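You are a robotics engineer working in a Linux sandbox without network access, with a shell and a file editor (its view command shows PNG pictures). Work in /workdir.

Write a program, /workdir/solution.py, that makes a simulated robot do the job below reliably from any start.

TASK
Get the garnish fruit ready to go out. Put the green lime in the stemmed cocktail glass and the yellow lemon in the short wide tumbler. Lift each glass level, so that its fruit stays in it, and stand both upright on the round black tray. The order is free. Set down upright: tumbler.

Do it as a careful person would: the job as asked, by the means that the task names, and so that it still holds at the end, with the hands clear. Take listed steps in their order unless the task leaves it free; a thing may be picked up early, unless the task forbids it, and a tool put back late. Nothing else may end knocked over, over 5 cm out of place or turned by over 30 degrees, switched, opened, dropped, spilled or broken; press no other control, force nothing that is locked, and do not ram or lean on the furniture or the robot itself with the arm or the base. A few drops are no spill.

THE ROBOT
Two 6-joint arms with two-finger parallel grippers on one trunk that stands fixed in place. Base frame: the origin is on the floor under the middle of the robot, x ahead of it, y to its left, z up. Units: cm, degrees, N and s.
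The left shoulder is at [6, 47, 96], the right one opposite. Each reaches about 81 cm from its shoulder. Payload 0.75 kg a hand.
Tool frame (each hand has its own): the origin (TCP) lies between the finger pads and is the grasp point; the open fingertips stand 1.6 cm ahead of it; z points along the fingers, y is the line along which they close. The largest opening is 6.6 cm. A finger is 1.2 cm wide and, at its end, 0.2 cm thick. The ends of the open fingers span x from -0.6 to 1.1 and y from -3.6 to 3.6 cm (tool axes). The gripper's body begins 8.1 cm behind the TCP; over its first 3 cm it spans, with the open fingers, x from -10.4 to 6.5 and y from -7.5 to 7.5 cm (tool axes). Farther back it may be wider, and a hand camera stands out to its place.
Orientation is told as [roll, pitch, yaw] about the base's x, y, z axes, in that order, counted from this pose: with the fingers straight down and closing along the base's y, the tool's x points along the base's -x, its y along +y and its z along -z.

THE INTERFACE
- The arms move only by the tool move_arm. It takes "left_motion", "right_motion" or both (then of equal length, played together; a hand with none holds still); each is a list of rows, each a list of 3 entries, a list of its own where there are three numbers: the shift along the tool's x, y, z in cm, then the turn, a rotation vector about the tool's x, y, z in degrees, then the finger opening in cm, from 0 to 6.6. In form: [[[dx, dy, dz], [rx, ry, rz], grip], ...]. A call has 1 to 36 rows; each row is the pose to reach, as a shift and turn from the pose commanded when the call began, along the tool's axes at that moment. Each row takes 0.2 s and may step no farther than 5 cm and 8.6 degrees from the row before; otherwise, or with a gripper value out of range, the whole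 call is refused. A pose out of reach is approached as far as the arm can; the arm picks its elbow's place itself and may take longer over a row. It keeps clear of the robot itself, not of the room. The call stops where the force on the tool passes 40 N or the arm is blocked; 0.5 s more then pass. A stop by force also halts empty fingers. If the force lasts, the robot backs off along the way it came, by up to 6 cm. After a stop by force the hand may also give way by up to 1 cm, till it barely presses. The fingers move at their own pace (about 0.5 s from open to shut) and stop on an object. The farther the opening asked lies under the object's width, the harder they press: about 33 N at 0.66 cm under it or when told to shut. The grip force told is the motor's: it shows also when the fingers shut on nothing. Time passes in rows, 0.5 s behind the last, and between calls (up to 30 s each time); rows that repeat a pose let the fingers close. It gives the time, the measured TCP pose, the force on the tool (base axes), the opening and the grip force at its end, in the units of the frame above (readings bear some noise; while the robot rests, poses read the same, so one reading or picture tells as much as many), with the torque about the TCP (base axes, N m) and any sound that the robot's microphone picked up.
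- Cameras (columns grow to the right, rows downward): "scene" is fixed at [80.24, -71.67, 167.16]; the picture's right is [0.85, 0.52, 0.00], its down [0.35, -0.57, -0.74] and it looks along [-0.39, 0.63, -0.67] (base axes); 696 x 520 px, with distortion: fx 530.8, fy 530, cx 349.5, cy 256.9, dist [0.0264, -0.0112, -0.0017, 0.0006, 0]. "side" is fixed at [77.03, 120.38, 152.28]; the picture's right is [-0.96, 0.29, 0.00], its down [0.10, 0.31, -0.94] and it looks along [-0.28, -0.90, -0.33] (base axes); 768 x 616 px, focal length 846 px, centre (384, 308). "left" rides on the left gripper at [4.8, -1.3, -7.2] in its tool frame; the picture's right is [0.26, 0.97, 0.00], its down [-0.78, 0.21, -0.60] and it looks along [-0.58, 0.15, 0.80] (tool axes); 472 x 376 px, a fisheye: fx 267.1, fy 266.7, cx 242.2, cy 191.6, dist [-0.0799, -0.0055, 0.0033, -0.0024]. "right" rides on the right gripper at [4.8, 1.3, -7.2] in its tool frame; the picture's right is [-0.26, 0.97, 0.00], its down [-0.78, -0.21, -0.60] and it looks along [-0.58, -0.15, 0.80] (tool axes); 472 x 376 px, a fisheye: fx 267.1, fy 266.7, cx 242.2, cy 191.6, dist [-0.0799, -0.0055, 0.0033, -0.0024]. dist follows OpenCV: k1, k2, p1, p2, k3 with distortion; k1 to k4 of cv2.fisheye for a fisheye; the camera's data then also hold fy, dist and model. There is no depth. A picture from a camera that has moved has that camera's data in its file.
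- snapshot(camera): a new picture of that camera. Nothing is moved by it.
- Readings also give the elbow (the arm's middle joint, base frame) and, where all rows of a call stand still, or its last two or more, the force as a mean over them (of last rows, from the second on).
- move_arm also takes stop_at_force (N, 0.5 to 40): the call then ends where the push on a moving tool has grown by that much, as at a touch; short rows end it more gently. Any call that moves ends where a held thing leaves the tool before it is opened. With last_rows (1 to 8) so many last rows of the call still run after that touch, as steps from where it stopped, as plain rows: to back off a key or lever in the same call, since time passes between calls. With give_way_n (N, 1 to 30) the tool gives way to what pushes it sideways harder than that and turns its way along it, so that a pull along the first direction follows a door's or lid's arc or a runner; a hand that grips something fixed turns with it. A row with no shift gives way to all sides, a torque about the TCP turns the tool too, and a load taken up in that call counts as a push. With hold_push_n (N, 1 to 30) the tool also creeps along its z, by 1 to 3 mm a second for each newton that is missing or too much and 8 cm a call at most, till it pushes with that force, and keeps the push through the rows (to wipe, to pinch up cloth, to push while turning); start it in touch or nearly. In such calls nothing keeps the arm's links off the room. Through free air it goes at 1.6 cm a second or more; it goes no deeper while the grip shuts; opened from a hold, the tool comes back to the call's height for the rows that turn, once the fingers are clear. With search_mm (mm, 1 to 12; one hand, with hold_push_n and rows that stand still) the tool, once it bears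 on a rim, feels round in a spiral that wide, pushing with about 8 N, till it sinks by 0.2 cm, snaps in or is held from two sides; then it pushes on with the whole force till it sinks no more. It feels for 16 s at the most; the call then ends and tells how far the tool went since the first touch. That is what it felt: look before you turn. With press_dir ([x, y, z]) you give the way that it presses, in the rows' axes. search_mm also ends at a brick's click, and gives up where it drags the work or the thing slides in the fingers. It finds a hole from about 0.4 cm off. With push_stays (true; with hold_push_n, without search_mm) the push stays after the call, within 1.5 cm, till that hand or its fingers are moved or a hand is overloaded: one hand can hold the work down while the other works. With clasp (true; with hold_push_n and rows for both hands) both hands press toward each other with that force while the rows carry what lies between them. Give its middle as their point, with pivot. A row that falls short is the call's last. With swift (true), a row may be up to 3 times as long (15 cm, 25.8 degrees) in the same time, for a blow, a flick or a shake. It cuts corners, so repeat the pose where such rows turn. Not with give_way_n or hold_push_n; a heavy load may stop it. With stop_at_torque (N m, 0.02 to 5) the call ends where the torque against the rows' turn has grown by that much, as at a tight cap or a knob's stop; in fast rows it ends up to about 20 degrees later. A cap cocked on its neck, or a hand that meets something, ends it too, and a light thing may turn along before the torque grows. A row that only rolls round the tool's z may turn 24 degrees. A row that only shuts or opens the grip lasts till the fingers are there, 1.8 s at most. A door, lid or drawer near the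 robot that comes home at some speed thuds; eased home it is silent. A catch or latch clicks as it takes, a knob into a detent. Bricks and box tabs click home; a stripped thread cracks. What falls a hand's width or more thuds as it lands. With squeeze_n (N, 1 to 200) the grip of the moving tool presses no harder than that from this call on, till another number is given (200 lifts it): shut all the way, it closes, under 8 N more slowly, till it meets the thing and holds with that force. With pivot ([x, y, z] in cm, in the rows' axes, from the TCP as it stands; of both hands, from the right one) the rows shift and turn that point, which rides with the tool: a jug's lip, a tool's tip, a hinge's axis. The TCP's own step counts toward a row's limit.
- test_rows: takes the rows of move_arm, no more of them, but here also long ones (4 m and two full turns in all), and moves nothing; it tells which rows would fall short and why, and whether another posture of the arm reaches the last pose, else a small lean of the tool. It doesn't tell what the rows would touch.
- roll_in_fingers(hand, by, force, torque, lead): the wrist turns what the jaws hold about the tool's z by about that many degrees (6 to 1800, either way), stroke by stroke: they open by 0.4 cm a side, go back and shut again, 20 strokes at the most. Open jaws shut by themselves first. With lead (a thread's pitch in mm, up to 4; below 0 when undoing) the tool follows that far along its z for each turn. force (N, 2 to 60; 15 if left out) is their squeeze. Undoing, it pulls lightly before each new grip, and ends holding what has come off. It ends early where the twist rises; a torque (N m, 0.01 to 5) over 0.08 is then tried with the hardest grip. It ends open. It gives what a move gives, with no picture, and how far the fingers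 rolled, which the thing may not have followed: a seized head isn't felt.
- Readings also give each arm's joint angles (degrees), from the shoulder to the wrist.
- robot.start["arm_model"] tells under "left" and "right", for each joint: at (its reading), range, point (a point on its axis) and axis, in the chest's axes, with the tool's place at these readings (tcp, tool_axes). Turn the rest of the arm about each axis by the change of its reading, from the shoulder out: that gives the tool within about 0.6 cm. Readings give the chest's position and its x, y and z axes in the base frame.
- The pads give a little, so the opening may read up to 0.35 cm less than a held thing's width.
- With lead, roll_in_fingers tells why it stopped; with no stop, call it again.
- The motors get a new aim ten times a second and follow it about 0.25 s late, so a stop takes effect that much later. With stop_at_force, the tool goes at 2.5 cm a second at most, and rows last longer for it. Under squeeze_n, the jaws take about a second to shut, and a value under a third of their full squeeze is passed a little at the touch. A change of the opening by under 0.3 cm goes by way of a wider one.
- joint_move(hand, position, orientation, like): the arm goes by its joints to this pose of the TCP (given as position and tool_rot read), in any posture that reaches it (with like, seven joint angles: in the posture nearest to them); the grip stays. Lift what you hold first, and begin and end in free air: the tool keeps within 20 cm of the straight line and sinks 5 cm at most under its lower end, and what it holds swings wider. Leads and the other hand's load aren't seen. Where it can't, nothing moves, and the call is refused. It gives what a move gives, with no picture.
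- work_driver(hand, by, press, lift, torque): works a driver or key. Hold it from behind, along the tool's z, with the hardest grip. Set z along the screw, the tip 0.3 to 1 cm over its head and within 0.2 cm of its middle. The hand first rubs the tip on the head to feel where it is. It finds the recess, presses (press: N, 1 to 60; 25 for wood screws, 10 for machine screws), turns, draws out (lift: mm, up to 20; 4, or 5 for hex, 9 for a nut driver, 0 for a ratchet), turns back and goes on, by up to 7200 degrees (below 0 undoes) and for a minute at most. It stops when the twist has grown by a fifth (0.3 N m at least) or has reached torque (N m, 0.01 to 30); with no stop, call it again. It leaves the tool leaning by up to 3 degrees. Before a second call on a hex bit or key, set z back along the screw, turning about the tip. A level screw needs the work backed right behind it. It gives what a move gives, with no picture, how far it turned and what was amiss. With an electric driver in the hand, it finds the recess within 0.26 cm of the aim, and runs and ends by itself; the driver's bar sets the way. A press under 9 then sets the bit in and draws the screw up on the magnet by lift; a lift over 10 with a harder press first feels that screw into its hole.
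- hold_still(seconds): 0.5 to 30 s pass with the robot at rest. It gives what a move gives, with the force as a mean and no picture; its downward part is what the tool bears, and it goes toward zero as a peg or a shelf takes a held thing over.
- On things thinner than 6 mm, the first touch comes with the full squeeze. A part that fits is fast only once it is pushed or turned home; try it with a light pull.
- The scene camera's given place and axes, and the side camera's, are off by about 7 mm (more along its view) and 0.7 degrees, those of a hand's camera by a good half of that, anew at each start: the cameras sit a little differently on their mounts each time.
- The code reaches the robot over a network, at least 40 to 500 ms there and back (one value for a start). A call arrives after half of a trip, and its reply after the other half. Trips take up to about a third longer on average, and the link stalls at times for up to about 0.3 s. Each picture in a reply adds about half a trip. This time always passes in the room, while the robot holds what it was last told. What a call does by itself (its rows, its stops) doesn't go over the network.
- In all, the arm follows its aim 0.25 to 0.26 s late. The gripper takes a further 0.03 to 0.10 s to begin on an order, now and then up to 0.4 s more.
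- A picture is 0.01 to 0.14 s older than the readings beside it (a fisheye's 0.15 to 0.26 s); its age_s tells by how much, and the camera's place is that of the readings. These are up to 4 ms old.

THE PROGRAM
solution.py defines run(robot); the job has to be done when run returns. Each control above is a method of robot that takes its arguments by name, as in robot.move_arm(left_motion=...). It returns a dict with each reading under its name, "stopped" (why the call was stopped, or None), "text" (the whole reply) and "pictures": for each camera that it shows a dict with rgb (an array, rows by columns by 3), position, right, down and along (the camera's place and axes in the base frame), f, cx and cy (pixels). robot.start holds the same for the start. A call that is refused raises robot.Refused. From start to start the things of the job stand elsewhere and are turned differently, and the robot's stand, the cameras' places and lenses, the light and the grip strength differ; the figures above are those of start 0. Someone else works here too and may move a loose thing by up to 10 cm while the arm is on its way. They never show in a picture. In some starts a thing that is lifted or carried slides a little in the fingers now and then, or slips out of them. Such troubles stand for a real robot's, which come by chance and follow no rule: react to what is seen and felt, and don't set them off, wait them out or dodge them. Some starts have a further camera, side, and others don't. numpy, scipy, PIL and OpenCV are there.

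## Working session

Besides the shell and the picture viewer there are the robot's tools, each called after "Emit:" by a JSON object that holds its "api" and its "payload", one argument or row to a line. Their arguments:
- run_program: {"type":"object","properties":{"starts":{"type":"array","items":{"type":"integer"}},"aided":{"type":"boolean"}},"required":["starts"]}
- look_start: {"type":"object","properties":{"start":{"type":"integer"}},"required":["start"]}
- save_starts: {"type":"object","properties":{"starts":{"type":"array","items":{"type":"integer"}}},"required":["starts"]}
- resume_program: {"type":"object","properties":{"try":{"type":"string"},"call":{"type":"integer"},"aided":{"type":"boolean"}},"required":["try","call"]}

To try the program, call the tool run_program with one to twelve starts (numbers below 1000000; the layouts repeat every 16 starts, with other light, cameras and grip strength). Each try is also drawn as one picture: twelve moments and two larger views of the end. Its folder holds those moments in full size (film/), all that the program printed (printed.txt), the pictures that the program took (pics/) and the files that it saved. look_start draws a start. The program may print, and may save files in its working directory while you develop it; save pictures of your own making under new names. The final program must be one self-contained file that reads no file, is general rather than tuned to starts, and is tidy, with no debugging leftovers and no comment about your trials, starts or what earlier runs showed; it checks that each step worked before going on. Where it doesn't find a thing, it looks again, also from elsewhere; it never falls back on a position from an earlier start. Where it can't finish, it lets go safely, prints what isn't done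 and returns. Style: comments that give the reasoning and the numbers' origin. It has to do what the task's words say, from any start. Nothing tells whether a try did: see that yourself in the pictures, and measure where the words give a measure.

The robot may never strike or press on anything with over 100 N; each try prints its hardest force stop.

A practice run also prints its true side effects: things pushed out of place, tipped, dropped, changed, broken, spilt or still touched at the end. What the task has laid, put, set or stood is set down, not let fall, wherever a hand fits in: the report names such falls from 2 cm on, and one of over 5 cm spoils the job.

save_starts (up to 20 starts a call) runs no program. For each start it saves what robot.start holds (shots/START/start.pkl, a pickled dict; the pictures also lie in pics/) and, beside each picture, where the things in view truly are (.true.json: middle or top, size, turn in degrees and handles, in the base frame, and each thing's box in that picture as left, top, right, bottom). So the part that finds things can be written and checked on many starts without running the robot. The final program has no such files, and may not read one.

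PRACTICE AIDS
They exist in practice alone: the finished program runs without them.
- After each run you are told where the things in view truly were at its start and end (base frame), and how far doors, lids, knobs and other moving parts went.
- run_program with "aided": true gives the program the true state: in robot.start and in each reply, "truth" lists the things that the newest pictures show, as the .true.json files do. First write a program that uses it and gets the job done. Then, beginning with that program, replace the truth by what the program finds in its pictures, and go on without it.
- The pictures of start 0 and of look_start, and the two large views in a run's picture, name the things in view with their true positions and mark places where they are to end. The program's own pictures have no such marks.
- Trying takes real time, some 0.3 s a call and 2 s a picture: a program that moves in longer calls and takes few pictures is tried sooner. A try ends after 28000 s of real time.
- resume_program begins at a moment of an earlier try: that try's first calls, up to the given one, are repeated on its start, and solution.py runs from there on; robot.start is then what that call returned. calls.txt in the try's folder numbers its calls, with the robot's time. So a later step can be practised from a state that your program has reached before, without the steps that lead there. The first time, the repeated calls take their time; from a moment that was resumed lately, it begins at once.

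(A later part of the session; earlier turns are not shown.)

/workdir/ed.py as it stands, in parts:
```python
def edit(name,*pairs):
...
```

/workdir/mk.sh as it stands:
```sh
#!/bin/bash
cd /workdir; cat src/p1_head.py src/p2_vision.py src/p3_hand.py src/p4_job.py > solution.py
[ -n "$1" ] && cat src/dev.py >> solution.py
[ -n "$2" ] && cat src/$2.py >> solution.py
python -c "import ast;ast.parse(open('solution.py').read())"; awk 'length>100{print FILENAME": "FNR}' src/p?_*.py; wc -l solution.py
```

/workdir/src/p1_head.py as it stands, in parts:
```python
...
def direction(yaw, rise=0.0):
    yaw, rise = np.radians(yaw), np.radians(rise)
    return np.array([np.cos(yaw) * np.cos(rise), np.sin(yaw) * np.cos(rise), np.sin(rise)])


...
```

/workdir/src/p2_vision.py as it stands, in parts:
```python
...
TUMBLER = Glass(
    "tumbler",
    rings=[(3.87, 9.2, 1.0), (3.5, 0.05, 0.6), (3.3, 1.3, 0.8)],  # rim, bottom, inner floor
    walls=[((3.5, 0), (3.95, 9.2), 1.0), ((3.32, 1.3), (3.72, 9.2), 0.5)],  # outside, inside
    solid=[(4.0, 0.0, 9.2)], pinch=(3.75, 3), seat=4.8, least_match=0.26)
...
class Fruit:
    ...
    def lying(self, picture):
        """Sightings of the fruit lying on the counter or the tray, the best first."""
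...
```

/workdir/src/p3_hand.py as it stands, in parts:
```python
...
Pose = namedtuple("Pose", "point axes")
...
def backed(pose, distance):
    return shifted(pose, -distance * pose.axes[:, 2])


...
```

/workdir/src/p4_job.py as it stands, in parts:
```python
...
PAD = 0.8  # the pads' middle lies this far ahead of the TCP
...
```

```bash
cd /workdir && cat src/p1_head.py src/p3_hand.py; cat src/inj3.py
```

```text
"""Put the lime in the cocktail glass and the lemon in the tumbler, and stand both on the tray.

The hands first calibrate their cameras on their own fingers and on the tray.  After that the
work is a loop: look where things are, do the next step that is missing, look again.  A step
that meets something unexpected (a thing moved, slid or slipped out) backs off safely, and the
loop takes the work up again from what it then sees.

Both glasses are wider than the gripper opens, so they are pinched by the wall.  (Held by its
stem, the cocktail glass is top-heavy and keels over if the grip gives; hanging, it lands on its
foot.)  The lemon is longer than the tumbler is wide, so it goes in end first.

Lengths are in cm and angles in degrees, in the base frame unless said otherwise.
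"""
from collections import namedtuple
from contextlib import suppress
from itertools import product

import cv2
import numpy as np
from scipy.ndimage import gaussian_filter1d, maximum_filter
from scipy.optimize import least_squares
from scipy.spatial.transform import Rotation

# ---------------------------------------------------------------------------- geometry

UP = np.array([0.0, 0.0, 1.0])
FINGERS_DOWN = np.diag([-1.0, 1.0, -1.0])  # the tool's axes at roll = pitch = yaw = 0

# Measures of the bar and the tray.
COUNTER = 90.0
TRAY_RADIUS, TRAY_HEIGHT, TRAY_FLOOR = 17.5, 2.4, 0.45
FARTHEST_MOVE = 11.5  # someone may move a thing by 10 cm, and its place is known to 1.5


def turn(rotation_vector):
    return Rotation.from_rotvec(np.array(rotation_vector, float), degrees=True).as_matrix()


def turn_of(matrix):
    return Rotation.from_matrix(matrix).as_rotvec(degrees=True)


def wrap(angle):
    return (angle + 180.0) % 360.0 - 180.0


def heading(vector):
    return np.degrees(np.arctan2(vector[1], vector[0]))


def direction(yaw, rise=0.0):
    yaw, rise = np.radians(yaw), np.radians(rise)
    return np.array([np.cos(yaw) * np.cos(rise), np.sin(yaw) * np.cos(rise), np.sin(rise)])


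def apart(a, b):
    """Distance as seen from above."""
    return np.linalg.norm((np.asarray(a) - b)[..., :2], axis=-1)


def at_height(point, z):
    return np.array([point[0], point[1], z])


def tool_axes(yaw, tilt, roll=0.0):
    """Fingers tilted from straight down towards the heading yaw, then rolled about themselves."""
    return turn(yaw * UP) @ turn([0, -tilt, 0]) @ FINGERS_DOWN @ turn(roll * UP)


def grid(middle, radius, step):
    """A level square of points round middle, as an array of rows by columns by 3."""
    ticks = np.arange(-radius, radius + step / 2, step)
    return middle + np.stack(np.meshgrid(ticks, ticks, [0.0], indexing="ij"), -1)[:, :, 0]


def circle(radius, z, count):
    angles = np.arange(count) * 2 * np.pi / count
    return np.c_[radius * np.cos(angles), radius * np.sin(angles), np.full(count, z)]


# ---------------------------------------------------------------------------- setbacks


class Setback(Exception):
    """A step did not go as expected; the work goes on from a fresh look."""


class NoWay(Setback):
    """No pose for a step is in reach and clear of things."""


def persist(step, tries):
    """Repeat the step till it reports that its work is done; tells whether it did."""
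    for _ in range(tries):
        try:
            if step():
                return True
        except Setback as setback:
            print(f"Setback: {setback}.")
    return False



# ---------------------------------------------------------------------------- the arms

Pose = namedtuple("Pose", "point axes")

UPPER_ARM, FOREARM, WRIST_TO_TCP = 30.6, 30.0, 20.0  # between the axes of the arm's model
# How far the joints' readings may be off: yaw, forearm dip, forearm roll, bend, tool roll.
JOINT_SPREAD = np.array([1.0, 1.4, 3.0, 3.0, 3.0])
BRISK, STEADY, GENTLE = 11.0, 8.0, 4.0  # cm/s: empty, loaded, close to things
CLEAR_HEIGHT = COUNTER + 20.0  # fingers and a held fruit pass over the glasses here


def shifted(pose, shift):
    return Pose(pose.point + shift, pose.axes)


def backed(pose, distance):
    return shifted(pose, -distance * pose.axes[:, 2])


def axes_from(joints):
    """The tool's axes at these five angles (shoulder and elbow count as one: the dip)."""
    yaw, dip, *wrist = joints
    forearm = turn(yaw * UP) @ turn([0, dip, 0])
    along, across, upwards = (forearm @ Rotation.from_euler("XYX", wrist, True).as_matrix()).T
    return np.c_[-upwards, across, along]


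def misalignment(joints, offsets):
    """The turn about the TCP from the hand as read to the hand as it truly is."""
    return axes_from(joints + offsets) @ axes_from(joints).T


def both_fingers(points, opening):
    """Points given on one shut finger, on each of the two fingers at this opening."""
    return [(np.array(points) + [0, opening / 2, 0]) * [1, side, 1] for side in (-1, 1)]


# The gripper's shape in the tool frame, from its data sheet and its pictures.
FINGER_EDGES = [[(-0.17, 0, 1.1), (-1.98, 0.41, -4.56)], [(0.89, 0.17, 1.26), (1.77, 2.11, -3.16)],
                [(0.46, -0.03, 1.28), (-0.34, -0.05, 1.25)]]
FINGER_TIP = [(-0.5, 0, 1.55), (0.95, 0, 1.55), (0.95, 0.25, 1.55)]
FINGER_KNEE = [(-1.8, 0.3, -3.5), (1.9, 0.3, -3.5), (1.9, 2.4, -3.5), (-1.8, 2.4, -3.5)]
FINGER_ROOT = [(3.3, 0.3, -4.9), (3.3, 3.2, -4.9), (3.5, 0.3, -6), (3.5, 3.6, -6),
               (-2.8, 0.4, -7), (-2.8, 4.2, -7), (2, 0.4, -7), (2, 4.2, -7)]
FINGER_BALLS = {(0.25, 0.2, 1): 0.6, (0.2, 0.6, -0.8): 1, (0, 1.2, -3): 1.7, (0.3, 1.8, -5.5): 2.6}
BODY_BALLS = {(0, -5.5, -8.3): 2.7, (0, -2, -8.3): 2.7, (0, 2, -8.3): 2.7, (0, 5.5, -8.3): 2.7,
              (-0.5, 0, -12): 3.6, (-0.5, 0, -16): 3.6, (0, 0, -20): 3.6, (-5, 0, -12.5): 1.8,
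              (-8.7, 0, -11.7): 3.2, (5.4, -1.3, -7.9): 1.2, (5.4, 1.3, -7.9): 1.2}
WIDE_OPEN = 6.6


def clearance(pose, obstacles):
    """The least gap between the open gripper and upright cylinders (x, y, radius, bottom, top)."""
    middles = np.vstack([*both_fingers(list(FINGER_BALLS), WIDE_OPEN), list(BODY_BALLS)])
    radii = np.array(2 * list(FINGER_BALLS.values()) + list(BODY_BALLS.values()))
    middles = (pose.point + middles @ pose.axes.T)[:, None]
    beside = apart(middles[..., :2], obstacles[:, :2]) - obstacles[:, 2]
    beyond = np.maximum(obstacles[:, 3] - middles[..., 2], middles[..., 2] - obstacles[:, 4])
    return (np.hypot(np.maximum(beside, 0), np.maximum(beyond, 0)) - radii[:, None]).min()


def find_mount(picture, pose):
    """How far a hand camera sits off its given place, from the open fingers' edges."""
    ends = np.vstack(both_fingers(FINGER_EDGES, WIDE_OPEN))
    points = pose.point + np.linspace(ends[:, 0], ends[:, 1], 17, axis=1) @ pose.axes.T
    # The step from black to white tells the fingers' outline from their inner edges.
    brightness = np.minimum(picture.colours().mean(axis=2), 0.5)
    outline = 4 * cv2.morphologyEx(brightness, cv2.MORPH_GRADIENT, np.ones((5, 5), np.uint8))

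    def match(shifts, blur):
        pixels = picture.project(points - (shifts @ pose.axes.T)[:, None, None])
        u, v = ((pixels[:, :, 1:] + pixels[:, :, :-1]) / 2).reshape(len(shifts), -1, 2).T
        du, dv = np.diff(pixels, axis=2).reshape(len(shifts), -1, 2).T
        fits = agreement(sample(picture.edges(blur), u, v), du, dv)
        return np.average(fits + sample(blurred(outline, blur), u, v), 0, np.hypot(du, dv))

    best = np.zeros((1, 3))  # coarse to fine, over four times a mount's usual error
    for step, count, blur in ((0.15, 10, 4.0), (0.06, 2, 2.0), (0.025, 2, 1.0), (0.01, 2, 0.7)):
        steps = step * np.array(list(product(range(-count, count + 1), repeat=3)))
        shifts = (best[:, None] + steps).reshape(-1, 3)
        best = shifts[np.argsort(-match(shifts, blur))[:12]]
    return best[0]


class Hand:
    """One arm.  Its poses are true ones: what the readings are off by is made up for here."""

    def __init__(self, robot, side):
        self.robot, self.side = robot, side
        self.outward = 1 if side == "left" else -1  # along the base's y
        self.shoulder = np.add(robot.start["chest position"],
                               robot.start["arm_model"][side]["point"][1])
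        self.offsets = np.zeros(5)
        self.opening = WIDE_OPEN
        self._read(robot.start)
        self.aim = self.command = self.home = self.reading
        self.drag = np.zeros(2)  # which way friction acts in shoulder and elbow, from -1 to 1
        picture = Picture(robot.start["pictures"][side])
        self.mount = find_mount(picture, self.reading)
        self.eye = (picture.eye - self.reading.point) @ self.reading.axes + self.mount

    def _read(self, reply):
        turned = Rotation.from_euler("xyz", reply[f"{self.side}_tool_rot"], degrees=True)
        self.reading = Pose(np.array(reply[f"{self.side}_position"], float),
                            turned.as_matrix() @ FINGERS_DOWN)
        self.width = reply[f"{self.side}_width"]
        yaw, shoulder, _, elbow, roll, bend, spin = reply[f"{self.side}_joint angles"]
        mirror = -self.outward  # the left arm counts its yaw and rolls the other way round
        self.joints = np.array(
            [mirror * yaw, shoulder + elbow - 90, mirror * roll, bend, mirror * spin])

    @property
    def pose(self):
        return Pose(self.reading.point, misalignment(self.joints, self.offsets) @ self.reading.axes)

    @property
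    def height(self):
        return self.reading.point[2]

    @property
    def sag(self):
        return self.aim.point[2] - self.height

    @property
    def holding(self):
        return self.opening == 0 and self.width > 0.15  # the thinnest thing is a glass's wall

    def look(self):
        picture = Picture(self.robot.snapshot(camera=self.side)["pictures"][self.side])
        point, axes = self.pose
        picture.eye, picture.pivot = point + axes @ self.eye, point
        picture.axes = misalignment(self.joints, self.offsets) @ picture.axes
        for part in (FINGER_TIP + FINGER_KNEE, FINGER_KNEE + FINGER_ROOT):
            for corners in both_fingers(part, self.width):
                picture.hide(point + corners @ axes.T)
        return picture

    def facing(self, target, axes, sight):
        """The pose with these axes that has the target at sight (tool axes) from the camera."""
        return Pose(target - axes @ (self.eye + np.multiply(sight, [1, self.outward, 1])), axes)

    def bearing(self, point):
        return heading(point - self.shoulder)

    # ------------------------------------------------------------------------ planning

    def _wrist(self, pose):
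        return backed(pose, WRIST_TO_TCP).point - self.shoulder

    def _arm_angles(self, pose):
        """The upper arm's lean from the vertical and the elbow's bend."""
        wrist = self._wrist(pose)
        stretch = np.linalg.norm(wrist)
        at_shoulder, at_wrist = (
            np.arccos(np.clip((near ** 2 + stretch ** 2 - far ** 2) / (2 * near * stretch), -1, 1))
            for near, far in ((UPPER_ARM, FOREARM), (FOREARM, UPPER_ARM)))
        return np.degrees([np.arccos(wrist[2] / stretch) - at_shoulder, at_shoulder + at_wrist])

    def _joints_for(self, pose):
        wrist, dip = self._wrist(pose), self._arm_angles(pose).sum() - 90
        x, y, z = pose.axes.T
        in_forearm = (turn(heading(wrist) * UP) @ turn([0, dip, 0])).T @ np.c_[z, y, -x]
        return np.r_[heading(wrist), dip, Rotation.from_matrix(in_forearm).as_euler("XYX", True)]

    def _as_read(self, pose):
        return Pose(pose.point, axes_from(self._joints_for(pose) - self.offsets))

    def strain(self, pose):
        """0 for an easy pose, 1 for one just short of the arm's limits or a straight wrist."""
        pose = self._as_read(pose)
        stretch = np.linalg.norm(self._wrist(pose))
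        *_, roll, bend, spin = np.abs(self._joints_for(pose))
        ranges = ((stretch, 53, 59.5), (stretch, 24, 15), (roll, 130, 165), (bend, 25, 8),
                  (bend, 110, 123), (spin, 140, 171))
        return max(0, *((value - easy) / (limit - easy) for value, easy, limit in ranges))

    def choose(self, options, poses_for, obstacles):
        """The best of options (drawback, option) whose poses are in reach and clear of things."""
        best, least = None, np.inf
        for drawback, option in sorted(options, key=lambda entry: entry[0]):
            if drawback >= least:
                break
            poses = poses_for(option)
            strain = max(self.strain(pose) for pose in poses)
            gap = min(clearance(pose, obstacles) for pose in poses)
            cost = drawback + 3 * strain ** 2 + max(0, 2.5 - gap) ** 2
            if strain < 0.9 and gap > 0.1 and cost < least:
                best, least = option, cost
        if best is None:
            raise NoWay(f"the {self.side} hand finds no way to get there")
        return best

    def _raised(self, pose):
        """The pose at the clear height or above, drawn in if the arm would be overstretched."""
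        raised = shifted(pose, max(0, CLEAR_HEIGHT - pose.point[2]) * UP)
        while np.linalg.norm(self._wrist(raised)) > max(55, np.linalg.norm(self._wrist(pose))):
            raised = shifted(raised, -0.5 * direction(heading(self._wrist(pose))))
        return raised

    def _between(self, start, end, shares, by_joints):
        """Poses along an arc round the shoulder.

        The tool turns the shortest way, which keeps a glass level, or else as the joints do,
        which keeps a large turn within their ranges.
        """
        polar = np.array([[self.bearing(point), apart(point, self.shoulder), point[2]]
                          for point in (start.point, end.point)])
        joints = np.array([self._joints_for(start), self._joints_for(end)])
        shortest = turn_of(end.axes @ start.axes.T)
        poses = []
        for share in shares:
            mix = np.array([1 - share, share])
            bearing, radius, z = mix @ polar
            axes = axes_from(mix @ joints) if by_joints else turn(share * shortest) @ start.axes
            poses.append(Pose(at_height(self.shoulder + radius * direction(bearing), z), axes))
        return poses

    # ------------------------------------------------------------------------ moving

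    def _aim_at(self, aim):
        """Set the command ahead of the aim by as much as weight and friction hold the arm back.

        The angles are measured lags of the empty arm; the shoulder's grow with its reach.
        """
        lean, _ = angles = self._arm_angles(aim)
        turning = np.clip(6 * (angles - self._arm_angles(self.aim)), -1, 1)
        self.drag = np.clip(self.drag + turning, -1, 1)
        yaw, reach = heading(self._wrist(aim)), apart(self._wrist(aim), 0)
        leads = self.drag * [0.3 + 0.018 * reach, 0.4] + [0.8 - 0.042 * reach, 0]
        joints = (self.shoulder, self.shoulder + UPPER_ARM * direction(yaw, 90 - lean))
        point, axes = self.aim = aim
        for lead, joint in zip(leads, joints):
            swing = turn(lead * direction(yaw + 90))
            point, axes = joint + swing @ (point - joint), swing @ axes
        self.command = Pose(point, axes)
        return self.command

    def _play(self, aims, **options):
        last_aim, origin = self.aim, self.command  # rows count from the last command
        rows = [[((point - origin.point) @ origin.axes).tolist(),
                 turn_of(origin.axes.T @ axes).tolist(), float(self.opening)]
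                for point, axes in map(self._aim_at, aims)]
        try:
            reply = self.robot.move_arm(**{f"{self.side}_motion": rows}, **options)
        except self.robot.Refused as refusal:
            self.aim, self.command = last_aim, origin
            raise Setback(f"a move was refused: {refusal}") from refusal
        self._read(reply)
        if "left the tool" in (reply["stopped"] or ""):
            self.opening = np.clip(self.width, 0, WIDE_OPEN)  # the emptied fingers are halted
        if reply["stopped"] or "out of reach" in reply["text"]:
            self.aim = self.command = self.reading  # the robot goes on from where the arm got to
            raise Setback(reply["stopped"] or f"the {self.side} arm fell short")

    def _drive(self, aim, speed, by_joints=False):
        """Ease in and out: jerks shake a load and show as force on the soft joints."""
        path = self._between(self.aim, aim, np.linspace(0, 1, 11), by_joints)
        seconds = 10 * max(max(np.linalg.norm(b.point - a.point) / speed,
                               np.linalg.norm(turn_of(a.axes.T @ b.axes)) / 21)  # degrees/s
                           for a, b in zip(path, path[1:]))
        rows = 2 + int(seconds / 0.2)
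        if rows > 34:  # too long for one call
            self._drive(path[5], speed, by_joints)
            self._drive(aim, speed, by_joints)
        else:
            shares = np.sin(np.arange(1, rows + 1) / rows * np.pi / 2) ** 2
            self._play(self._between(self.aim, aim, shares, by_joints))

    def move(self, pose, speed=STEADY, within=None, sag=0.0, by_joints=False):
        """Go to the pose, aiming higher by sag; correct till the hand is within so many cm."""
        if self.strain(pose) > 1.1:
            raise Setback(f"the {self.side} hand cannot reach that far")
        self._drive(shifted(self._as_read(pose), sag * UP), speed, by_joints)
        for _ in range(3):
            error = pose.point - self.pose.point
            if within is None or np.abs(error).max() < within:
                break
            aim = shifted(self.aim, error)
            lag = aim.point - pose.point
            if apart(lag, 0) > 2 or not -2 < lag[2] < 3:  # more than friction and load explain
                raise Setback(f"the {self.side} hand is held up")
            self._drive(aim, GENTLE)

    def travel(self, pose, speed=BRISK):
        """Go to the pose over the top of the glasses, unless it is right at hand."""
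        swing = np.linalg.norm(turn_of(pose.axes.T @ self.pose.axes))
        if apart(pose.point, self.pose.point) < 3 and swing < 20:
            self.move(pose)
            return
        if self.height < CLEAR_HEIGHT - 2.5:
            self.move(self._raised(self.pose), speed)
        self.move(self._raised(pose), speed, by_joints=True)
        if pose.point[2] < CLEAR_HEIGHT:
            self.move(pose)

    def lower_to_touch(self, lowest):
        """Step down till the hand no longer follows, or to lowest.

        The joints' friction hides a light touch from the force reading, but the arm is soft:
        two steps too deep press with some 4 N.
        """
        step, free_sag = 0.35 * UP, max(self.sag, -0.2)
        while self.height > lowest:
            if self.sag < free_sag - 0.65:
                self._drive(shifted(self.aim, step), GENTLE)  # ease off again
                break
            self._drive(shifted(self.aim, -step), GENTLE)

    def open(self, width):
        self.opening = min(width, WIDE_OPEN)
        self._play([self.aim] * 3)

    def grip(self, force):
        """Shut the fingers with this force (N) at the most; gives the width they stop at."""
        self.opening = 0.0
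        self._play([self.aim] * 5, squeeze_n=force)
        return self.width


# ======================= grip experiment (not in the final program)
def _run(robot):
    global PAD
    bar = Bar(robot); s = LemonInTumbler(bar); bar.calibrate(); hand = s.hand = bar.hands[0]
    s.find_fruit(); s.find_glass(s.full_view); out = {}; home = None
    def rel():
        robot.snapshot('left'); p, a = hand.pose; return (_true('lemon') - p) @ a
    for k in range(21):
        s.grip_behind, PAD = key = [(1.2, .8), (.8, .2), (.4, -.1)][k % 3]; o = out.setdefault(key, []); ws = []
        try:
            hand.opening = WIDE_OPEN
            if not any(s.reach_fruit(False) for _ in range(4)): break
            grasp = hand.pose; home = home or grasp
            s.held = Sighting((s.lying.middle - grasp.point) @ grasp.axes * [1, 0, 1], s.lying.axis @ grasp.axes, 0)
            ws.append(hand.grip(FRUIT_SQUEEZE)); a = rel()
            hand.move(shifted(grasp, 10 * UP)); ws.append(hand.width)
            place = at_height(bar.places[TUMBLER] + [-4, 16, 0], 90)
            hand.move(s.holding_over(place, 11), by_joints=True); ws.append(hand.width)
            hand.move(shifted(hand.pose, -3 * UP), GENTLE); hand.move(shifted(hand.pose, 3 * UP), GENTLE); ws.append(hand.width)
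            hand.move(shifted(home, 10 * UP), by_joints=True); hand.move(shifted(home, 2 * UP)); b = rel(); ws.append(hand.width)
            hand.lower_to_touch(home.point[2] - .5); hand.open(WIDE_OPEN)
            o.append('(%.1f,%.1f)%.1f/%.2f' % (a[0], a[2], np.linalg.norm(a - b), ws[-1]))
            hand.move(backed(hand.pose, 10)); s.find_fruit()
        except NoWay: break
        except Setback as e:
            o.append('OUT%s' % ws if 'left the' in str(e) else str(e)[:20]); hand.opening = WIDE_OPEN
            try: hand.move(shifted(hand.pose, 8 * UP)); s.find_fruit()
            except Setback: break
    for k, v in out.items(): print(k, *v)
```

```bash
cd /workdir && cat src/p2_vision.py; cat src/dev.py; cat ed.py
```

```text
# ---------------------------------------------------------------------------- pictures


def sample(image, u, v):
    return cv2.remap(image, u.astype(np.float32), v.astype(np.float32), cv2.INTER_LINEAR)


def blurred(image, sigma):
    return cv2.GaussianBlur(image, (0, 0), sigma)


def brightest(colours):
    """The typical colour among the bright ones, leaving out lamps and glints."""
    whiteness = colours.min(axis=1)
    low, high = np.percentile(whiteness, [80, 94])
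    return np.median(colours[(whiteness >= low) & (whiteness <= high)], axis=0)


def agreement(edges, du, dv):
    """Positive where an edge runs within 30 degrees of the stroke (du, dv), else negative."""
    square = du * du + dv * dv + 1e-9
    cos, sin = (du * du - dv * dv) / square, 2 * du * dv / square
    return (edges[..., 0] * cos + edges[..., 1] * sin
            - 0.6 * np.abs(edges[..., 1] * cos - edges[..., 0] * sin))


class Picture:
    """A picture with its camera's model."""

    def __init__(self, data):
        self.rgb = np.asarray(data["rgb"], np.float32)
        self.eye = np.array(data["position"], float)
        self.axes = np.array([data["right"], data["down"], data["along"]], float).T
        self.pivot = self.eye  # the point about which the camera's aim is uncertain
        self.fx, self.fy = float(data["f"]), float(data.get("fy", data["f"]))
        self.cx, self.cy = float(data["cx"]) - 0.5, float(data["cy"]) - 0.5  # to pixel middles
        self.fisheye = data.get("model") == "fisheye"
        self.dist = [float(k) for k in data.get("dist", [0] * 5)]
        self.free = np.zeros(self.rgb.shape[:2], np.float32)  # 1 where the room can be seen
        self.free[3:-3, 3:-3] = 1
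        if self.fisheye:  # the lens's image circle ends just short of one focal length out
            v, u = np.indices(self.free.shape)
            self.free[np.hypot(u - self.cx, v - self.cy) > 0.95 * self.fx] = 0
        self._colours = None
        self._edges = {}

    def pixels(self, points):
        """Columns and rows of points that are given in the camera's own axes."""
        x, y, z = np.moveaxis(points, -1, 0)
        k = self.dist
        if self.fisheye:
            r = np.sqrt(x * x + y * y) + 1e-6
            angle = np.minimum(np.arctan2(r, z), 1.4)
            a2 = angle * angle
            scale = angle * (1 + a2 * (k[0] + a2 * (k[1] + a2 * (k[2] + a2 * k[3])))) / r
            u, v = x * scale, y * scale
        else:
            x, y = x / np.maximum(z, 1), y / np.maximum(z, 1)
            r2 = np.minimum(x * x + y * y, 2)
            scale = 1 + r2 * (k[0] + r2 * (k[1] + r2 * k[4]))
            u = x * scale + 2 * k[2] * x * y + k[3] * (r2 + 2 * x * x)
            v = y * scale + 2 * k[3] * x * y + k[2] * (r2 + 2 * y * y)
        return u * self.fx + self.cx, v * self.fy + self.cy

    def project(self, points):
        return np.stack(self.pixels((points - self.eye) @ self.axes), -1)

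    def rays(self, pixels):
        """Unit rays through the pixels, in the camera's own axes."""
        lens = np.array([[self.fx, 0, self.cx], [0, self.fy, self.cy], [0, 0, 1]])
        undistort = cv2.fisheye.undistortPoints if self.fisheye else cv2.undistortPoints
        flat = undistort(np.array(pixels, float).reshape(-1, 1, 2), lens, np.array(self.dist))
        rays = np.c_[flat.reshape(-1, 2), np.ones(len(flat))]
        return rays / np.linalg.norm(rays, axis=1, keepdims=True)

    def turned(self, rotation_vectors):
        """The camera's place and axes after a turn (or each of many) about the pivot."""
        turns = turn(rotation_vectors)
        return self.pivot + turns @ (self.eye - self.pivot), turns @ self.axes

    def hide(self, corners):
        """Leave out what the convex body with these corners covers."""
        points = (corners[:, None] + corners).reshape(-1, 3) / 2  # midpoints too: edges bend
        hull = cv2.convexHull(self.project(points).round().astype(np.int32))
        cv2.fillConvexPoly(self.free, hull, 0)
        cv2.polylines(self.free, [hull], True, 0, thickness=8)

    def colours(self):
        """The colours relative to the white counter, which takes out the light's cast."""
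        if self._colours is None:
            smooth = blurred(self.rgb, 0.8)
            seen = smooth[self.free > 0]
            cast = brightest(seen[seen.max(axis=1) < 225])  # overexposed parts have lost the cast
            self._colours = smooth / (cast * brightest(seen)[1] / cast[1])
        return self._colours

    def coloured(self):
        """Where the picture is strongly yellow or green: peel reflects next to no blue."""
        _, green, blue = np.moveaxis(self.colours(), -1, 0)
        return (green - blue > 0.27 * green + 0.015) & (self.free > 0)

    def edges(self, blur):
        """Per pixel: the doubled edge direction (cos, sin) and whether the pixel counts.

        The gradient is divided by its neighbourhood's strength, so that the faint edges of
        clear glass weigh as much as strong ones as long as they stand out of the grain.
        """
        if not self._edges:
            usable = self.free * (blurred(self.coloured().astype(np.float32), 2.0) < 0.05)
            grey = blurred(np.log(self.rgb.mean(axis=2) + 12), 1.1 if self.fisheye else 0.9)
            gx, gy = cv2.Scharr(grey, -1, 1, 0) / 32, cv2.Scharr(grey, -1, 0, 1) / 32
            energy = gx * gx + gy * gy
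            counter = (grey > np.percentile(grey[usable > 0], 90) - 0.5) & (usable > 0)
            grain = max(float(np.percentile(energy[counter], 40)), 1e-6)
            scale = usable / (blurred(energy, 2.5) + 6 * grain)
            self._edges[0] = np.dstack([(gy * gy - gx * gx) * scale, -2 * gx * gy * scale, usable])
        if blur not in self._edges:
            self._edges[blur] = blurred(self._edges[0], blur)
        return self._edges[blur]


# ---------------------------------------------------------------------------- the tray


def tray_contrast(picture, eyes, axes):
    """How well a dark disc on a bright ground fits, for eyes given from the tray's middle."""
    image = np.dstack([np.minimum(picture.colours().mean(axis=2), 0.7), picture.free])
    inside, outside = (
        sample(image, *picture.pixels((circle(radius, TRAY_HEIGHT, 48) - eyes[:, None]) @ axes))
        for radius in (TRAY_RADIUS - 1.5, TRAY_RADIUS + 2.5))
    seen = inside[..., 1] * outside[..., 1]
    return ((outside[..., 0] - inside[..., 0]) * seen).sum(1) / (0.3 + 0.7 * seen).sum(1)


def tray_edge(picture, eye, axes, reach):
    """Rays to the tray's rim: the steepest dark-to-bright step within reach px of it.

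    The near third is left out, as it merges with the tray's side and shadow.
    """
    ring = circle(TRAY_RADIUS, TRAY_HEIGHT, 150)
    ring = ring[ring @ direction(heading(eye)) < 0.5 * TRAY_RADIUS]
    rim, beyond = (np.stack(picture.pixels((ring * [scale, scale, 1] - eye) @ axes), -1)
                   for scale in (1, 1.05))
    outward = (beyond - rim) / np.linalg.norm(beyond - rim, axis=1, keepdims=True)
    lines = rim[:, None] + outward[:, None] * np.arange(-reach, reach, 0.25)[:, None]
    u, v = np.moveaxis(lines, -1, 0)
    brightness = sample(picture.colours().mean(axis=2), u, v)
    slope = gaussian_filter1d(brightness, 2, axis=1, order=1) * (brightness < 0.7)
    good = (sample(picture.free, u, v).min(axis=1) > 0.5) & (slope.max(axis=1) > 0.025)
    if good.sum() < 20:
        raise Setback("the tray's edge is not to be seen")
    return picture.rays(lines[good, slope.argmax(axis=1)[good]])


def tray_misfit(picture, rays, eye, axes):
    """By about how many px the rays pass the tray's rim."""
    rays = rays @ axes.T
    depth = (TRAY_HEIGHT - eye[2]) / np.minimum(rays[:, 2], -0.05)
    hits = eye + depth[:, None] * rays
    across = np.cross(rays, np.cross(UP, hits))
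    across /= np.linalg.norm(across, axis=1, keepdims=True)
    gaps = hits[:, :2] * (1 - TRAY_RADIUS / apart(hits, 0))[:, None]
    return (gaps * across[:, :2]).sum(axis=1) * picture.fx / depth


def find_tray(picture, near, radius):
    """The middle of the tray's underside, from a camera whose aim is known."""
    places = grid(near, radius, 1.0).reshape(-1, 3)
    contrast = tray_contrast(picture, picture.eye - places, picture.axes)
    if contrast.max() < 0.2:  # a whole tray gives about twice that
        raise Setback("the tray is not to be seen")
    middle = places[contrast.argmax()]
    for reach in (12, 6):
        rays = tray_edge(picture, picture.eye - middle, picture.axes, reach)
        middle[:2] = least_squares(
            lambda xy: tray_misfit(picture, rays, picture.eye - [*xy, COUNTER], picture.axes),
            middle[:2], loss="cauchy").x
    return middle


def trace_tray(picture, middle):
    """Rays to the edge of a tray whose place is known, from a camera whose aim is not."""
    turns = np.array(list(product(np.arange(-12, 12.1, 1.5), repeat=3)))
    eyes, axes = picture.turned(turns)
    contrast = tray_contrast(picture, eyes - middle, axes) - 2e-4 * (turns ** 2).sum(axis=1)
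    if contrast.max() < 0.2:
        raise Setback("the tray is not where it was")
    error = np.r_[turns[contrast.argmax()], 0, 0, 0]

    def camera(error):
        eye, axes = picture.turned(error[:3])
        return eye + error[3:] - middle, axes

    for reach in (16, 8):
        rays = tray_edge(picture, *camera(error), reach)
        error = least_squares(
            lambda e: np.r_[tray_misfit(picture, rays, *camera(e)), e / [4, 4, 4, 2, 2, 0.5]],
            error, loss="soft_l1").x
    return rays[np.abs(tray_misfit(picture, rays, *camera(error))) < 2.5]


# ---------------------------------------------------------------------------- the glasses


class Glass:
    """A clear glass, found by matching its outline to the edge directions in a picture.

    rings: (radius, height, weight) of the circles that show.
    walls: ((radius, height), (radius, height), weight) of the stretches whose sides show.
    solid: (radius, bottom, top) of cylinders that enclose it.
    pinch: its wall's radius and outward lean where the fingers pinch it.
    seat: the height of its fruit's middle when the fruit lies in it.
    least_match: more than chance edges give; the fewer strokes, the higher that is.
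    """

    def __init__(self, name, rings, walls, solid, pinch, seat, least_match):
        self.name, self.solid, self.pinch, self.seat = name, solid, pinch, seat
        self.height, self.least_match = solid[-1][-1], least_match
        points, spans, weights = [], [], []
        for radius, z, weight in rings:
            ring = circle(radius, z, int(radius * 12))
            points += list(ring)
            spans += list(np.cross(UP, ring) * 2 * np.pi / len(ring))
            weights += [weight] * len(ring)
        self._rings = [np.array(a, np.float32) for a in (points, spans, weights)]
        pieces = []
        for low, high, weight in walls:
            count = int(np.ceil(np.linalg.norm(np.subtract(high, low)) / 0.6))
            span = np.subtract(high, low) / count
            pieces += [(*(low + (k + 0.5) * span), *span, weight, side)
                       for k in range(count) for side in (-1, 1)]
        self._walls = np.array(pieces, np.float32).T

    def _strokes(self, picture, eyes, axes):
        """The outline as short strokes (u, v, du, dv, weight), for eyes given from the foot."""
        eyes, axes = eyes.astype(np.float32), axes.astype(np.float32)
        r, z, dr, dz, weight, side = self._walls
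        # A wall shows where the line of sight grazes it.
        graze = (r - dr / dz * (z - eyes[:, 2:])) / (np.hypot(eyes[:, :1], eyes[:, 1:2]) + 1e-6)
        angle = np.arctan2(eyes[:, 1:2], eyes[:, :1]) + side * np.arccos(np.clip(graze, -1, 1))
        cos, sin, one = np.cos(angle), np.sin(angle), np.ones_like(angle)
        walls = (np.stack([r * cos, r * sin, z * one], -1),
                 np.stack([dr * cos, dr * sin, dz * one], -1), weight * (np.abs(graze) < 1))
        points, spans, weights = (
            np.concatenate([np.broadcast_to(ring, (len(eyes),) + ring.shape), wall], axis=1)
            for ring, wall in zip(self._rings, walls))
        points = (points - eyes[:, None]) @ axes
        u, v = picture.pixels(points)
        u2, v2 = picture.pixels(points + 0.1 * spans @ axes)
        return u, v, 10 * (u2 - u), 10 * (v2 - v), weights

    def _match(self, picture, eyes, axes, blur):
        """The share of the outline that lies on fitting edges; hidden parts count in part."""
        u, v, du, dv, weights = self._strokes(picture, eyes, axes)
        edges = sample(picture.edges(blur), u, v)
        weights = weights * np.minimum(np.hypot(du, dv), 12)
        found = (weights * np.tanh(1.5 * agreement(edges, du, dv))).sum(axis=1)
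        return found / ((weights * (0.4 + 0.6 * edges[..., 2])).sum(axis=1) + 1e-6)

    def matches(self, picture, places):
        """The match for the glass standing at each of a grid of places."""
        flat = places.reshape(-1, 3)
        blur = 2.0 if picture.fisheye else 1.0
        parts = np.array_split(flat, 1 + len(flat) // 500)
        return np.concatenate([self._match(picture, picture.eye - part, picture.axes, blur)
                               for part in parts]).reshape(places.shape[:2])

    def _refine(self, picture, foot):
        """Draw the outline onto the nearest edges; gives the match and the foot's place."""
        # Free on the counter; the height and the camera's aim are as good as the calibration.
        spread = np.array([3, 3, 0.4, 0.7, 0.7, 0.7])
        state, nudge = np.zeros(6), 0.02
        for reach in (4, 3, 3, 2, 2, 1.5, 1.5):
            states = (state + np.r_[np.zeros((1, 6)), nudge * np.eye(6)]) * spread
            eyes, axes = picture.turned(states[:, 3:])
            us, vs, *rest = self._strokes(picture, eyes - foot - states[:, :3], axes)
            u, v, du, dv, weights = (a[0, :, None] for a in (us, vs, *rest))
            length = np.hypot(du, dv) + 1e-6
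            nu, nv = -dv / length, du / length
            across = np.linspace(-2.5, 2.5, 21) * reach
            edges = sum(sample(picture.edges(0.8), u + t * du + nu * across,
                               v + t * dv + nv * across) for t in (-0.33, 0, 0.33)) / 3
            pull = np.maximum(agreement(edges, du, dv), 0) ** 2
            pull = pull * np.exp(-0.5 * (across / reach) ** 2)
            total = pull.sum(axis=1) + 1e-9
            trust = (weights * length)[:, 0] * total / (total + 1) / (10 * reach ** 2)
            slopes = ((us[1:] - us[0]) * nu.T + (vs[1:] - vs[0]) * nv.T) / nudge
            state += np.linalg.solve(np.eye(6) + (slopes * trust) @ slopes.T,
                                     slopes @ (trust * (pull @ across) / total) - state)
        eye, axes = picture.turned(state[3:] * spread[3:])
        foot = foot + state[:3] * spread[:3]
        match = self._match(picture, (eye - foot)[None], axes, 1.2)[0]
        return match - 0.005 * state[2:] @ state[2:], foot

    def locate(self, picture, near, favour):
        """The best match and the foot's place; favour(places) adds other evidence."""
        places = grid(near, FARTHEST_MOVE, 0.3)
        matches = self.matches(picture, places) + favour(places)
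        peaks = matches == maximum_filter(matches, 3)
        best = places[peaks][np.argsort(-matches[peaks])[:8]]
        fits = [self._refine(picture, foot) for foot in best]
        return max(((match + favour(foot), foot) for match, foot in fits), key=lambda fit: fit[0])


# The profiles are measured on side views of the two glasses.
TUMBLER = Glass(
    "tumbler",
    rings=[(3.87, 9.2, 1.0), (3.5, 0.05, 0.6), (3.3, 1.3, 0.8)],  # rim, bottom, inner floor
    walls=[((3.5, 0), (3.95, 9.2), 1.0), ((3.32, 1.3), (3.72, 9.2), 0.5)],  # outside, inside
    solid=[(4.0, 0.0, 9.2)], pinch=(3.75, 3), seat=4.8, least_match=0.26)
COCKTAIL_GLASS = Glass(
    "cocktail glass",
    rings=[(5.05, 13.9, 1.5), (3.55, 0.1, 0.7)],  # rim, foot
    walls=[((0.4, 1.6), (0.4, 7.4), 0.5), ((1.2, 8), (2.6, 9), 1.0), ((2.6, 9), (3.6, 10), 1.0),
           ((3.6, 10), (4.4, 11), 1.0), ((4.4, 11), (4.85, 12), 1.0),
           ((4.85, 12), (5.1, 13.2), 1.0)],  # stem, bowl
    solid=[(3.6, 0.0, 0.8), (0.6, 0.0, 8.5), (3.6, 8.5, 10.0), (5.15, 10.0, 14.0)],
    pinch=(4.9, 11), seat=11.8, least_match=0.38)


# ---------------------------------------------------------------------------- the fruit

Sighting = namedtuple("Sighting", "middle axis misfit")


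def onto_edge(picture, border, middle):
    """Move a patch's border out to the true edge: at a grazing view, gloss whitens the peel."""
    scales = np.linspace(0.9, 1.2, 46)
    lines = middle + (border - middle)[:, None] * scales[:, None]
    colours = np.sqrt(sample(picture.colours(), *np.moveaxis(lines, -1, 0)))
    slope = np.linalg.norm(gaussian_filter1d(colours, 1.5, axis=1, order=1), axis=2)
    nearness = np.exp(-0.5 * ((scales - 1.03) / 0.1) ** 2)
    return lines[np.arange(len(lines)), (slope * nearness).argmax(axis=1)]


class Fruit:
    """A citrus fruit, found by its colour and fitted as an ellipsoid.

    hues: the range of red over green in its peel, relative to the counter's white.
    """

    def __init__(self, name, half_length, radius, hues):
        self.name, self.half_length, self.radius, self.hues = name, half_length, radius, hues

    def outlines(self, picture):
        """For each patch of the fruit's colour, the rays along its unhidden border."""
        colours = picture.colours()
        hue = colours[..., 0] / (colours[..., 1] + 1e-3)
        low, high = self.hues
        mask = (picture.coloured() & (hue > low - 0.1) & (hue < high + 0.15)).astype(np.uint8)
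        # Closing joins what a glass's rim or a highlight cuts apart.
        mask = cv2.morphologyEx(mask, cv2.MORPH_OPEN, np.ones((3, 3), np.uint8))
        mask = cv2.morphologyEx(mask, cv2.MORPH_CLOSE, np.ones((5, 5), np.uint8))
        unhidden = cv2.erode(picture.free, np.ones((5, 5), np.uint8))
        outlines = []
        for contour in cv2.findContours(mask, cv2.RETR_EXTERNAL, cv2.CHAIN_APPROX_NONE)[0]:
            if cv2.contourArea(contour) < 100:  # px: less than a fruit in the farthest view
                continue
            # A fruit is convex: dents in the patch are highlights or things in front of it.
            hull = cv2.fillConvexPoly(np.zeros_like(mask), cv2.convexHull(contour), 1)
            usable = (unhidden > 0) & (cv2.erode(hull, np.ones((5, 5), np.uint8)) == 0)
            border = contour[usable[contour[..., 1], contour[..., 0]]]
            if len(border) > 0.25 * len(contour) and low < np.median(hue[hull & mask > 0]) < high:
                border = onto_edge(picture, border[::1 + len(border) // 100], contour.mean(axis=0))
                outlines.append(picture.rays(border) @ picture.axes.T)
        return outlines

    def fit(self, picture, rays, middle, spread, axis, swing):
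        """Fit the ellipsoid to an outline.

        middle is expected within spread (x, y, z) and the long axis within swing (sideways,
        upwards) of axis.  The misfit is the outline's mean distance, as a share of the radius.
        """
        sideways = direction(heading(axis) + 90)
        upwards = np.cross(axis, sideways)

        def swung(state):
            return turn(state[3] * upwards - state[4] * sideways) @ axis

        def gaps(state):
            along = swung(state)
            squash = np.eye(3) - (1 - self.radius / self.half_length) * np.outer(along, along)
            lines = rays @ squash
            passing = np.cross(squash @ (picture.eye - middle - state[:3]), lines)
            return np.linalg.norm(passing, axis=1) / np.linalg.norm(lines, axis=1) - self.radius

        def errors(state):
            # The peel is within 0.1 cm of an ellipsoid; its tip and hidden parts are outliers.
            gap = gaps(state) / 0.1
            robust = np.sign(gap) * np.sqrt(np.log1p(gap * gap) * 25 / len(gap))
            return np.r_[robust, state / [*spread, *swing]]

        starts = (-60, 0, 60) if swing[0] > 90 else (0,)
        best = min((least_squares(errors, [0.01, 0, 0, yaw, 0], x_scale=[1, 1, 1, 20, 20],
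                                  method="lm") for yaw in starts), key=lambda fit: fit.cost).x
        return Sighting(middle + best[:3], swung(best), np.abs(gaps(best)).mean() / self.radius)

    def lying(self, picture):
        """Sightings of the fruit lying on the counter or the tray, the best first."""
        sightings = []
        for rays in self.outlines(picture):
            sight = rays.mean(axis=0)
            if sight[2] < -0.2:
                middle = picture.eye + sight * (COUNTER + self.radius - picture.eye[2]) / sight[2]
                seen = self.fit(picture, rays, middle, (10, 10, 0.4), direction(0), (1000, 3))
                if seen.misfit < 0.1 and abs(seen.middle[2] - middle[2]) < 1.5:
                    sightings.append(seen)
        return sorted(sightings, key=lambda seen: seen.misfit)

    def around(self, picture, middle, axis, swing):
        """The sighting of the fruit about where it is expected, at any height; else None."""
        sight = (middle - picture.eye) / np.linalg.norm(middle - picture.eye)
        width = 1.5 * self.half_length / np.linalg.norm(middle - picture.eye)
        outlines = [rays for rays in self.outlines(picture)
                    if np.linalg.norm(rays.mean(axis=0) - sight) < width]
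        if not outlines:
            return None
        rays = max(outlines, key=lambda rays: rays.var(axis=0).sum())
        seen = self.fit(picture, rays, middle, (3, 3, 3), axis, (swing, swing))
        return seen if seen.misfit < 0.15 else None

    def shows_at(self, picture, points):
        """For each point, whether a patch of the fruit's size lies in line with it, to 2 cm.

        Seen through glass the outline is bent, so its shape is not asked for.
        """
        offsets = points - picture.eye
        shows = np.zeros(offsets.shape[:-1], bool)
        for rays in self.outlines(picture):
            beside = np.linalg.norm(np.cross(rays.mean(axis=0), offsets), axis=-1)
            size = np.sqrt(rays.var(axis=0).sum()) * np.linalg.norm(offsets, axis=-1) / self.radius
            shows |= (beside < 2) & (0.8 < size) & (size < 1.5)
        return shows


# The half lengths leave out the pointed tips.
LEMON = Fruit("lemon", half_length=3.85, radius=2.87, hues=(0.92, 1.5))
LIME = Fruit("lime", half_length=2.75, radius=2.35, hues=(0.4, 0.98))




# ======================= development logging (not in the final program)
import pickle, sys, traceback, copy
np.set_printoptions(suppress=True, precision=2, linewidth=200)
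_T, _TXT, _PICS, _CALLS = {}, [], [], [0, 0.0]
def _log(*a): _TXT.append('%3d %5.1f ' % tuple(_CALLS) + ' '.join(str(x) for x in a))
def _take(r):
    for t in r.get('truth') or []:
        _T[t['name']] = t
def _true(name): return np.array(_T[name]['centre']) if name in _T else np.zeros(3)
def _where():
    f = sys._getframe(2); out = []
    while f:
        if isinstance(f.f_locals.get('self'), (Bar, Serving, Load)) and f.f_code.co_name not in ('overview', 'advance', '<genexpr>', '<lambda>'): out.append(f.f_code.co_name)
        f = f.f_back
    return '/'.join(out[:2][::-1])
class _Proxy:
    def __init__(s, robot): s.r, s.start, s.Refused, s.last = robot, robot.start, robot.Refused, {}; _take(robot.start)
    def changes(s):
        out = []
        for n in ('lemon', 'lime', 'tumbler', 'cocktail glass', 'round tray'):
            if n in _T:
                v = (*_T[n]['centre'], _T[n]['tilt'])
                if n not in s.last or np.abs(np.subtract(v, s.last[n]) * [1, 1, 1, .1]).max() > .15: out.append('%s%s' % (n[:4], list(v))); s.last[n] = v
        return ' '.join(out)
    def hold_still(s, **k):
        _CALLS[0] += 1; return s.r.hold_still(**k)
    def snapshot(s, camera):
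        r = s.r.snapshot(camera=camera); _CALLS[0] += 1; _take(r)
        c = s.changes()
        if c: _log('  snap', c)
        return r
    def move_arm(s, **k):
        r = s.r.move_arm(**k); _CALLS[0] += 1; _CALLS[1] = r['time_s']; _take(r)
        side = 'left' if 'left_motion' in k else 'right'; aim = sys._getframe(1).f_locals['aims'][-1]; p = np.array(r[side + '_position'])
        _log(side[0], _where(), sys._getframe(2).f_code.co_name.replace('_drive', ''), len(k[side + '_motion']), p.round(1), 'e', (p - aim.point).round(1), 'F%d' % np.linalg.norm(r[side + '_wrist_force']), 'w', r[side + '_width'],
             'q', np.array(r[side + '_joint angles'][4:]).round().astype(int), s.changes(), r['stopped'] or '', *[l for l in r['text'].split('\n') if 'heard' in l or 'out of reach' in l])
        return r
def _keep(picture):
    if not hasattr(picture, 'n'):
        picture.n = len(_PICS)
        d = {k: v for k, v in picture.__dict__.items() if k not in ('_colours', '_edges')}
        d['rgb'] = d['rgb'].astype(np.uint8); d['free'] = d['free'].astype(np.uint8); d['truth'] = dict(_T); d['uses'] = []; d['where'] = _where(); d['call'] = _CALLS[0]
        _PICS.append(d)
    return picture.n
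def _wrap(cls, name, after):
    f = getattr(cls, name)
    def g(*a, **k):
        r = f(*a, **k); after(r, *a, **k); return r
    setattr(cls, name, g)
def _looked(r, hand): r.hand = (*hand.pose, hand.width, hand.joints, hand.side); _keep(r)
_wrap(Hand, 'look', _looked)
_wrap(Bar, 'overview', lambda r, *a: _keep(r))
def _located(r, g, p, near, favour):
    radius = float(favour(r[1]))
    _PICS[_keep(p)]['uses'].append(('glass', g.name, near, radius, r))
    _log('   P%d' % p.n, 'hand' if p.fisheye else 'SCENE', g.name, '%.2f(+%.2f)' % (r[0], radius), 'err', r[1] - _true(g.name) + g.height / 2 * UP)
_wrap(Glass, 'locate', _located)
def _fruit(r, f, p, *a):
    S = r if isinstance(r, list) else [r] if r else []
    _PICS[_keep(p)]['uses'].append(('fruit', f.name, a, [tuple(s) for s in S]))
    t = _T.get(f.name, {})
    _log('   P%d' % p.n, 'hand' if p.fisheye else 'SCENE', f.name, *['err %s yaw %.0f rise %.0f/%s mis %.3f' % (s.middle - _true(f.name), wrap(2 * (heading(s.axis) - t.get('yaw', 0))) / 2, np.degrees(np.arcsin(abs(s.axis[2]))), t.get('tilt'), s.misfit) for s in S])
_wrap(Fruit, 'lying', _fruit); _wrap(Fruit, 'around', _fruit)
_wrap(Fruit, 'shows_at', lambda r, f, p, *a: sys._getframe(2).f_code.co_name != 'favour' and _log('   P%d' % _keep(p), f.name, 'shows', r))
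_wrap(Bar, 'calibrate', lambda r, j: _log('CAL tray err', j.tray - _true('round tray'), 'shift', j.shifts, [h.offsets for h in j.hands]))
_wrap(Bar, 'follow_tray', lambda r, j: _log('   tray err', j.tray - _true('round tray')) if apart(j.tray, _true('round tray')) > .9 and _T else 0)
_wrap(Load, 'follow_slide', lambda r, l: _log('   hang %.1f first %.1f true %.1f' % (l.hang, l.first_hang, l.hand.height - _true(l.glass.name)[2] + l.glass.height / 2)))
_wrap(Serving, 'seems_moved', lambda r, s, foot: _log('   seems moved', r, 'P%d' % (len(_PICS) - 1), 'truly %.1f' % apart(foot, _true(s.glass.name))))
_print = print
def print(*a): _print('%.0fs' % _CALLS[1], *a); _log('PRINT', *a)
_run = run
def run(robot):
    try: _run(_Proxy(robot))
    except Exception: _print(traceback.format_exc()[-400:])
    finally:
        open('log.txt', 'w').write('\n'.join(_TXT) + '\n'); pickle.dump(_PICS, open('log.pkl', 'wb'))
def edit(name,*pairs):
    p=f'/workdir/src/{name}.py'; s=open(p).read()
    for e in pairs:
        if len(e)==2:
            assert s.count(e[0])==1,(s.count(e[0]),e[0]); s=s.replace(*e)
        else:
            assert s.count(e[0])==1,(s.count(e[0]),e[0]); a=s.index(e[0]); b=s.index(e[1],a); s=s[:a]+e[2]+s[b:]
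    open(p,'w').write(s)
```

```bash
cd /workdir && python - <<'E'
from ed import edit
edit('p4_job',
("PAD = 0.8  # the pads' middle lies this far ahead of the TCP\n",
 "FRUIT_AHEAD = 0.2  # of the TCP: so far behind the fingertips, a fruit can slide and stay held\n"),
("        return backed(Pose(self.lying.middle + self.grip_behind * direction(yaw), axes), PAD)\n",
 "        point = self.lying.middle + self.grip_behind * direction(yaw)\n        return backed(Pose(point, axes), FRUIT_AHEAD)\n"),
("grip_behind, pick_tilts = 1.2, (","grip_behind, pick_tilts = 0.9, ("),
("release = (TUMBLER.height + 0.3, 6.0)","release = (TUMBLER.height + 0.8, 6.0)"),
)
E
./mk.sh dev
```

```text
1525 solution.py
```

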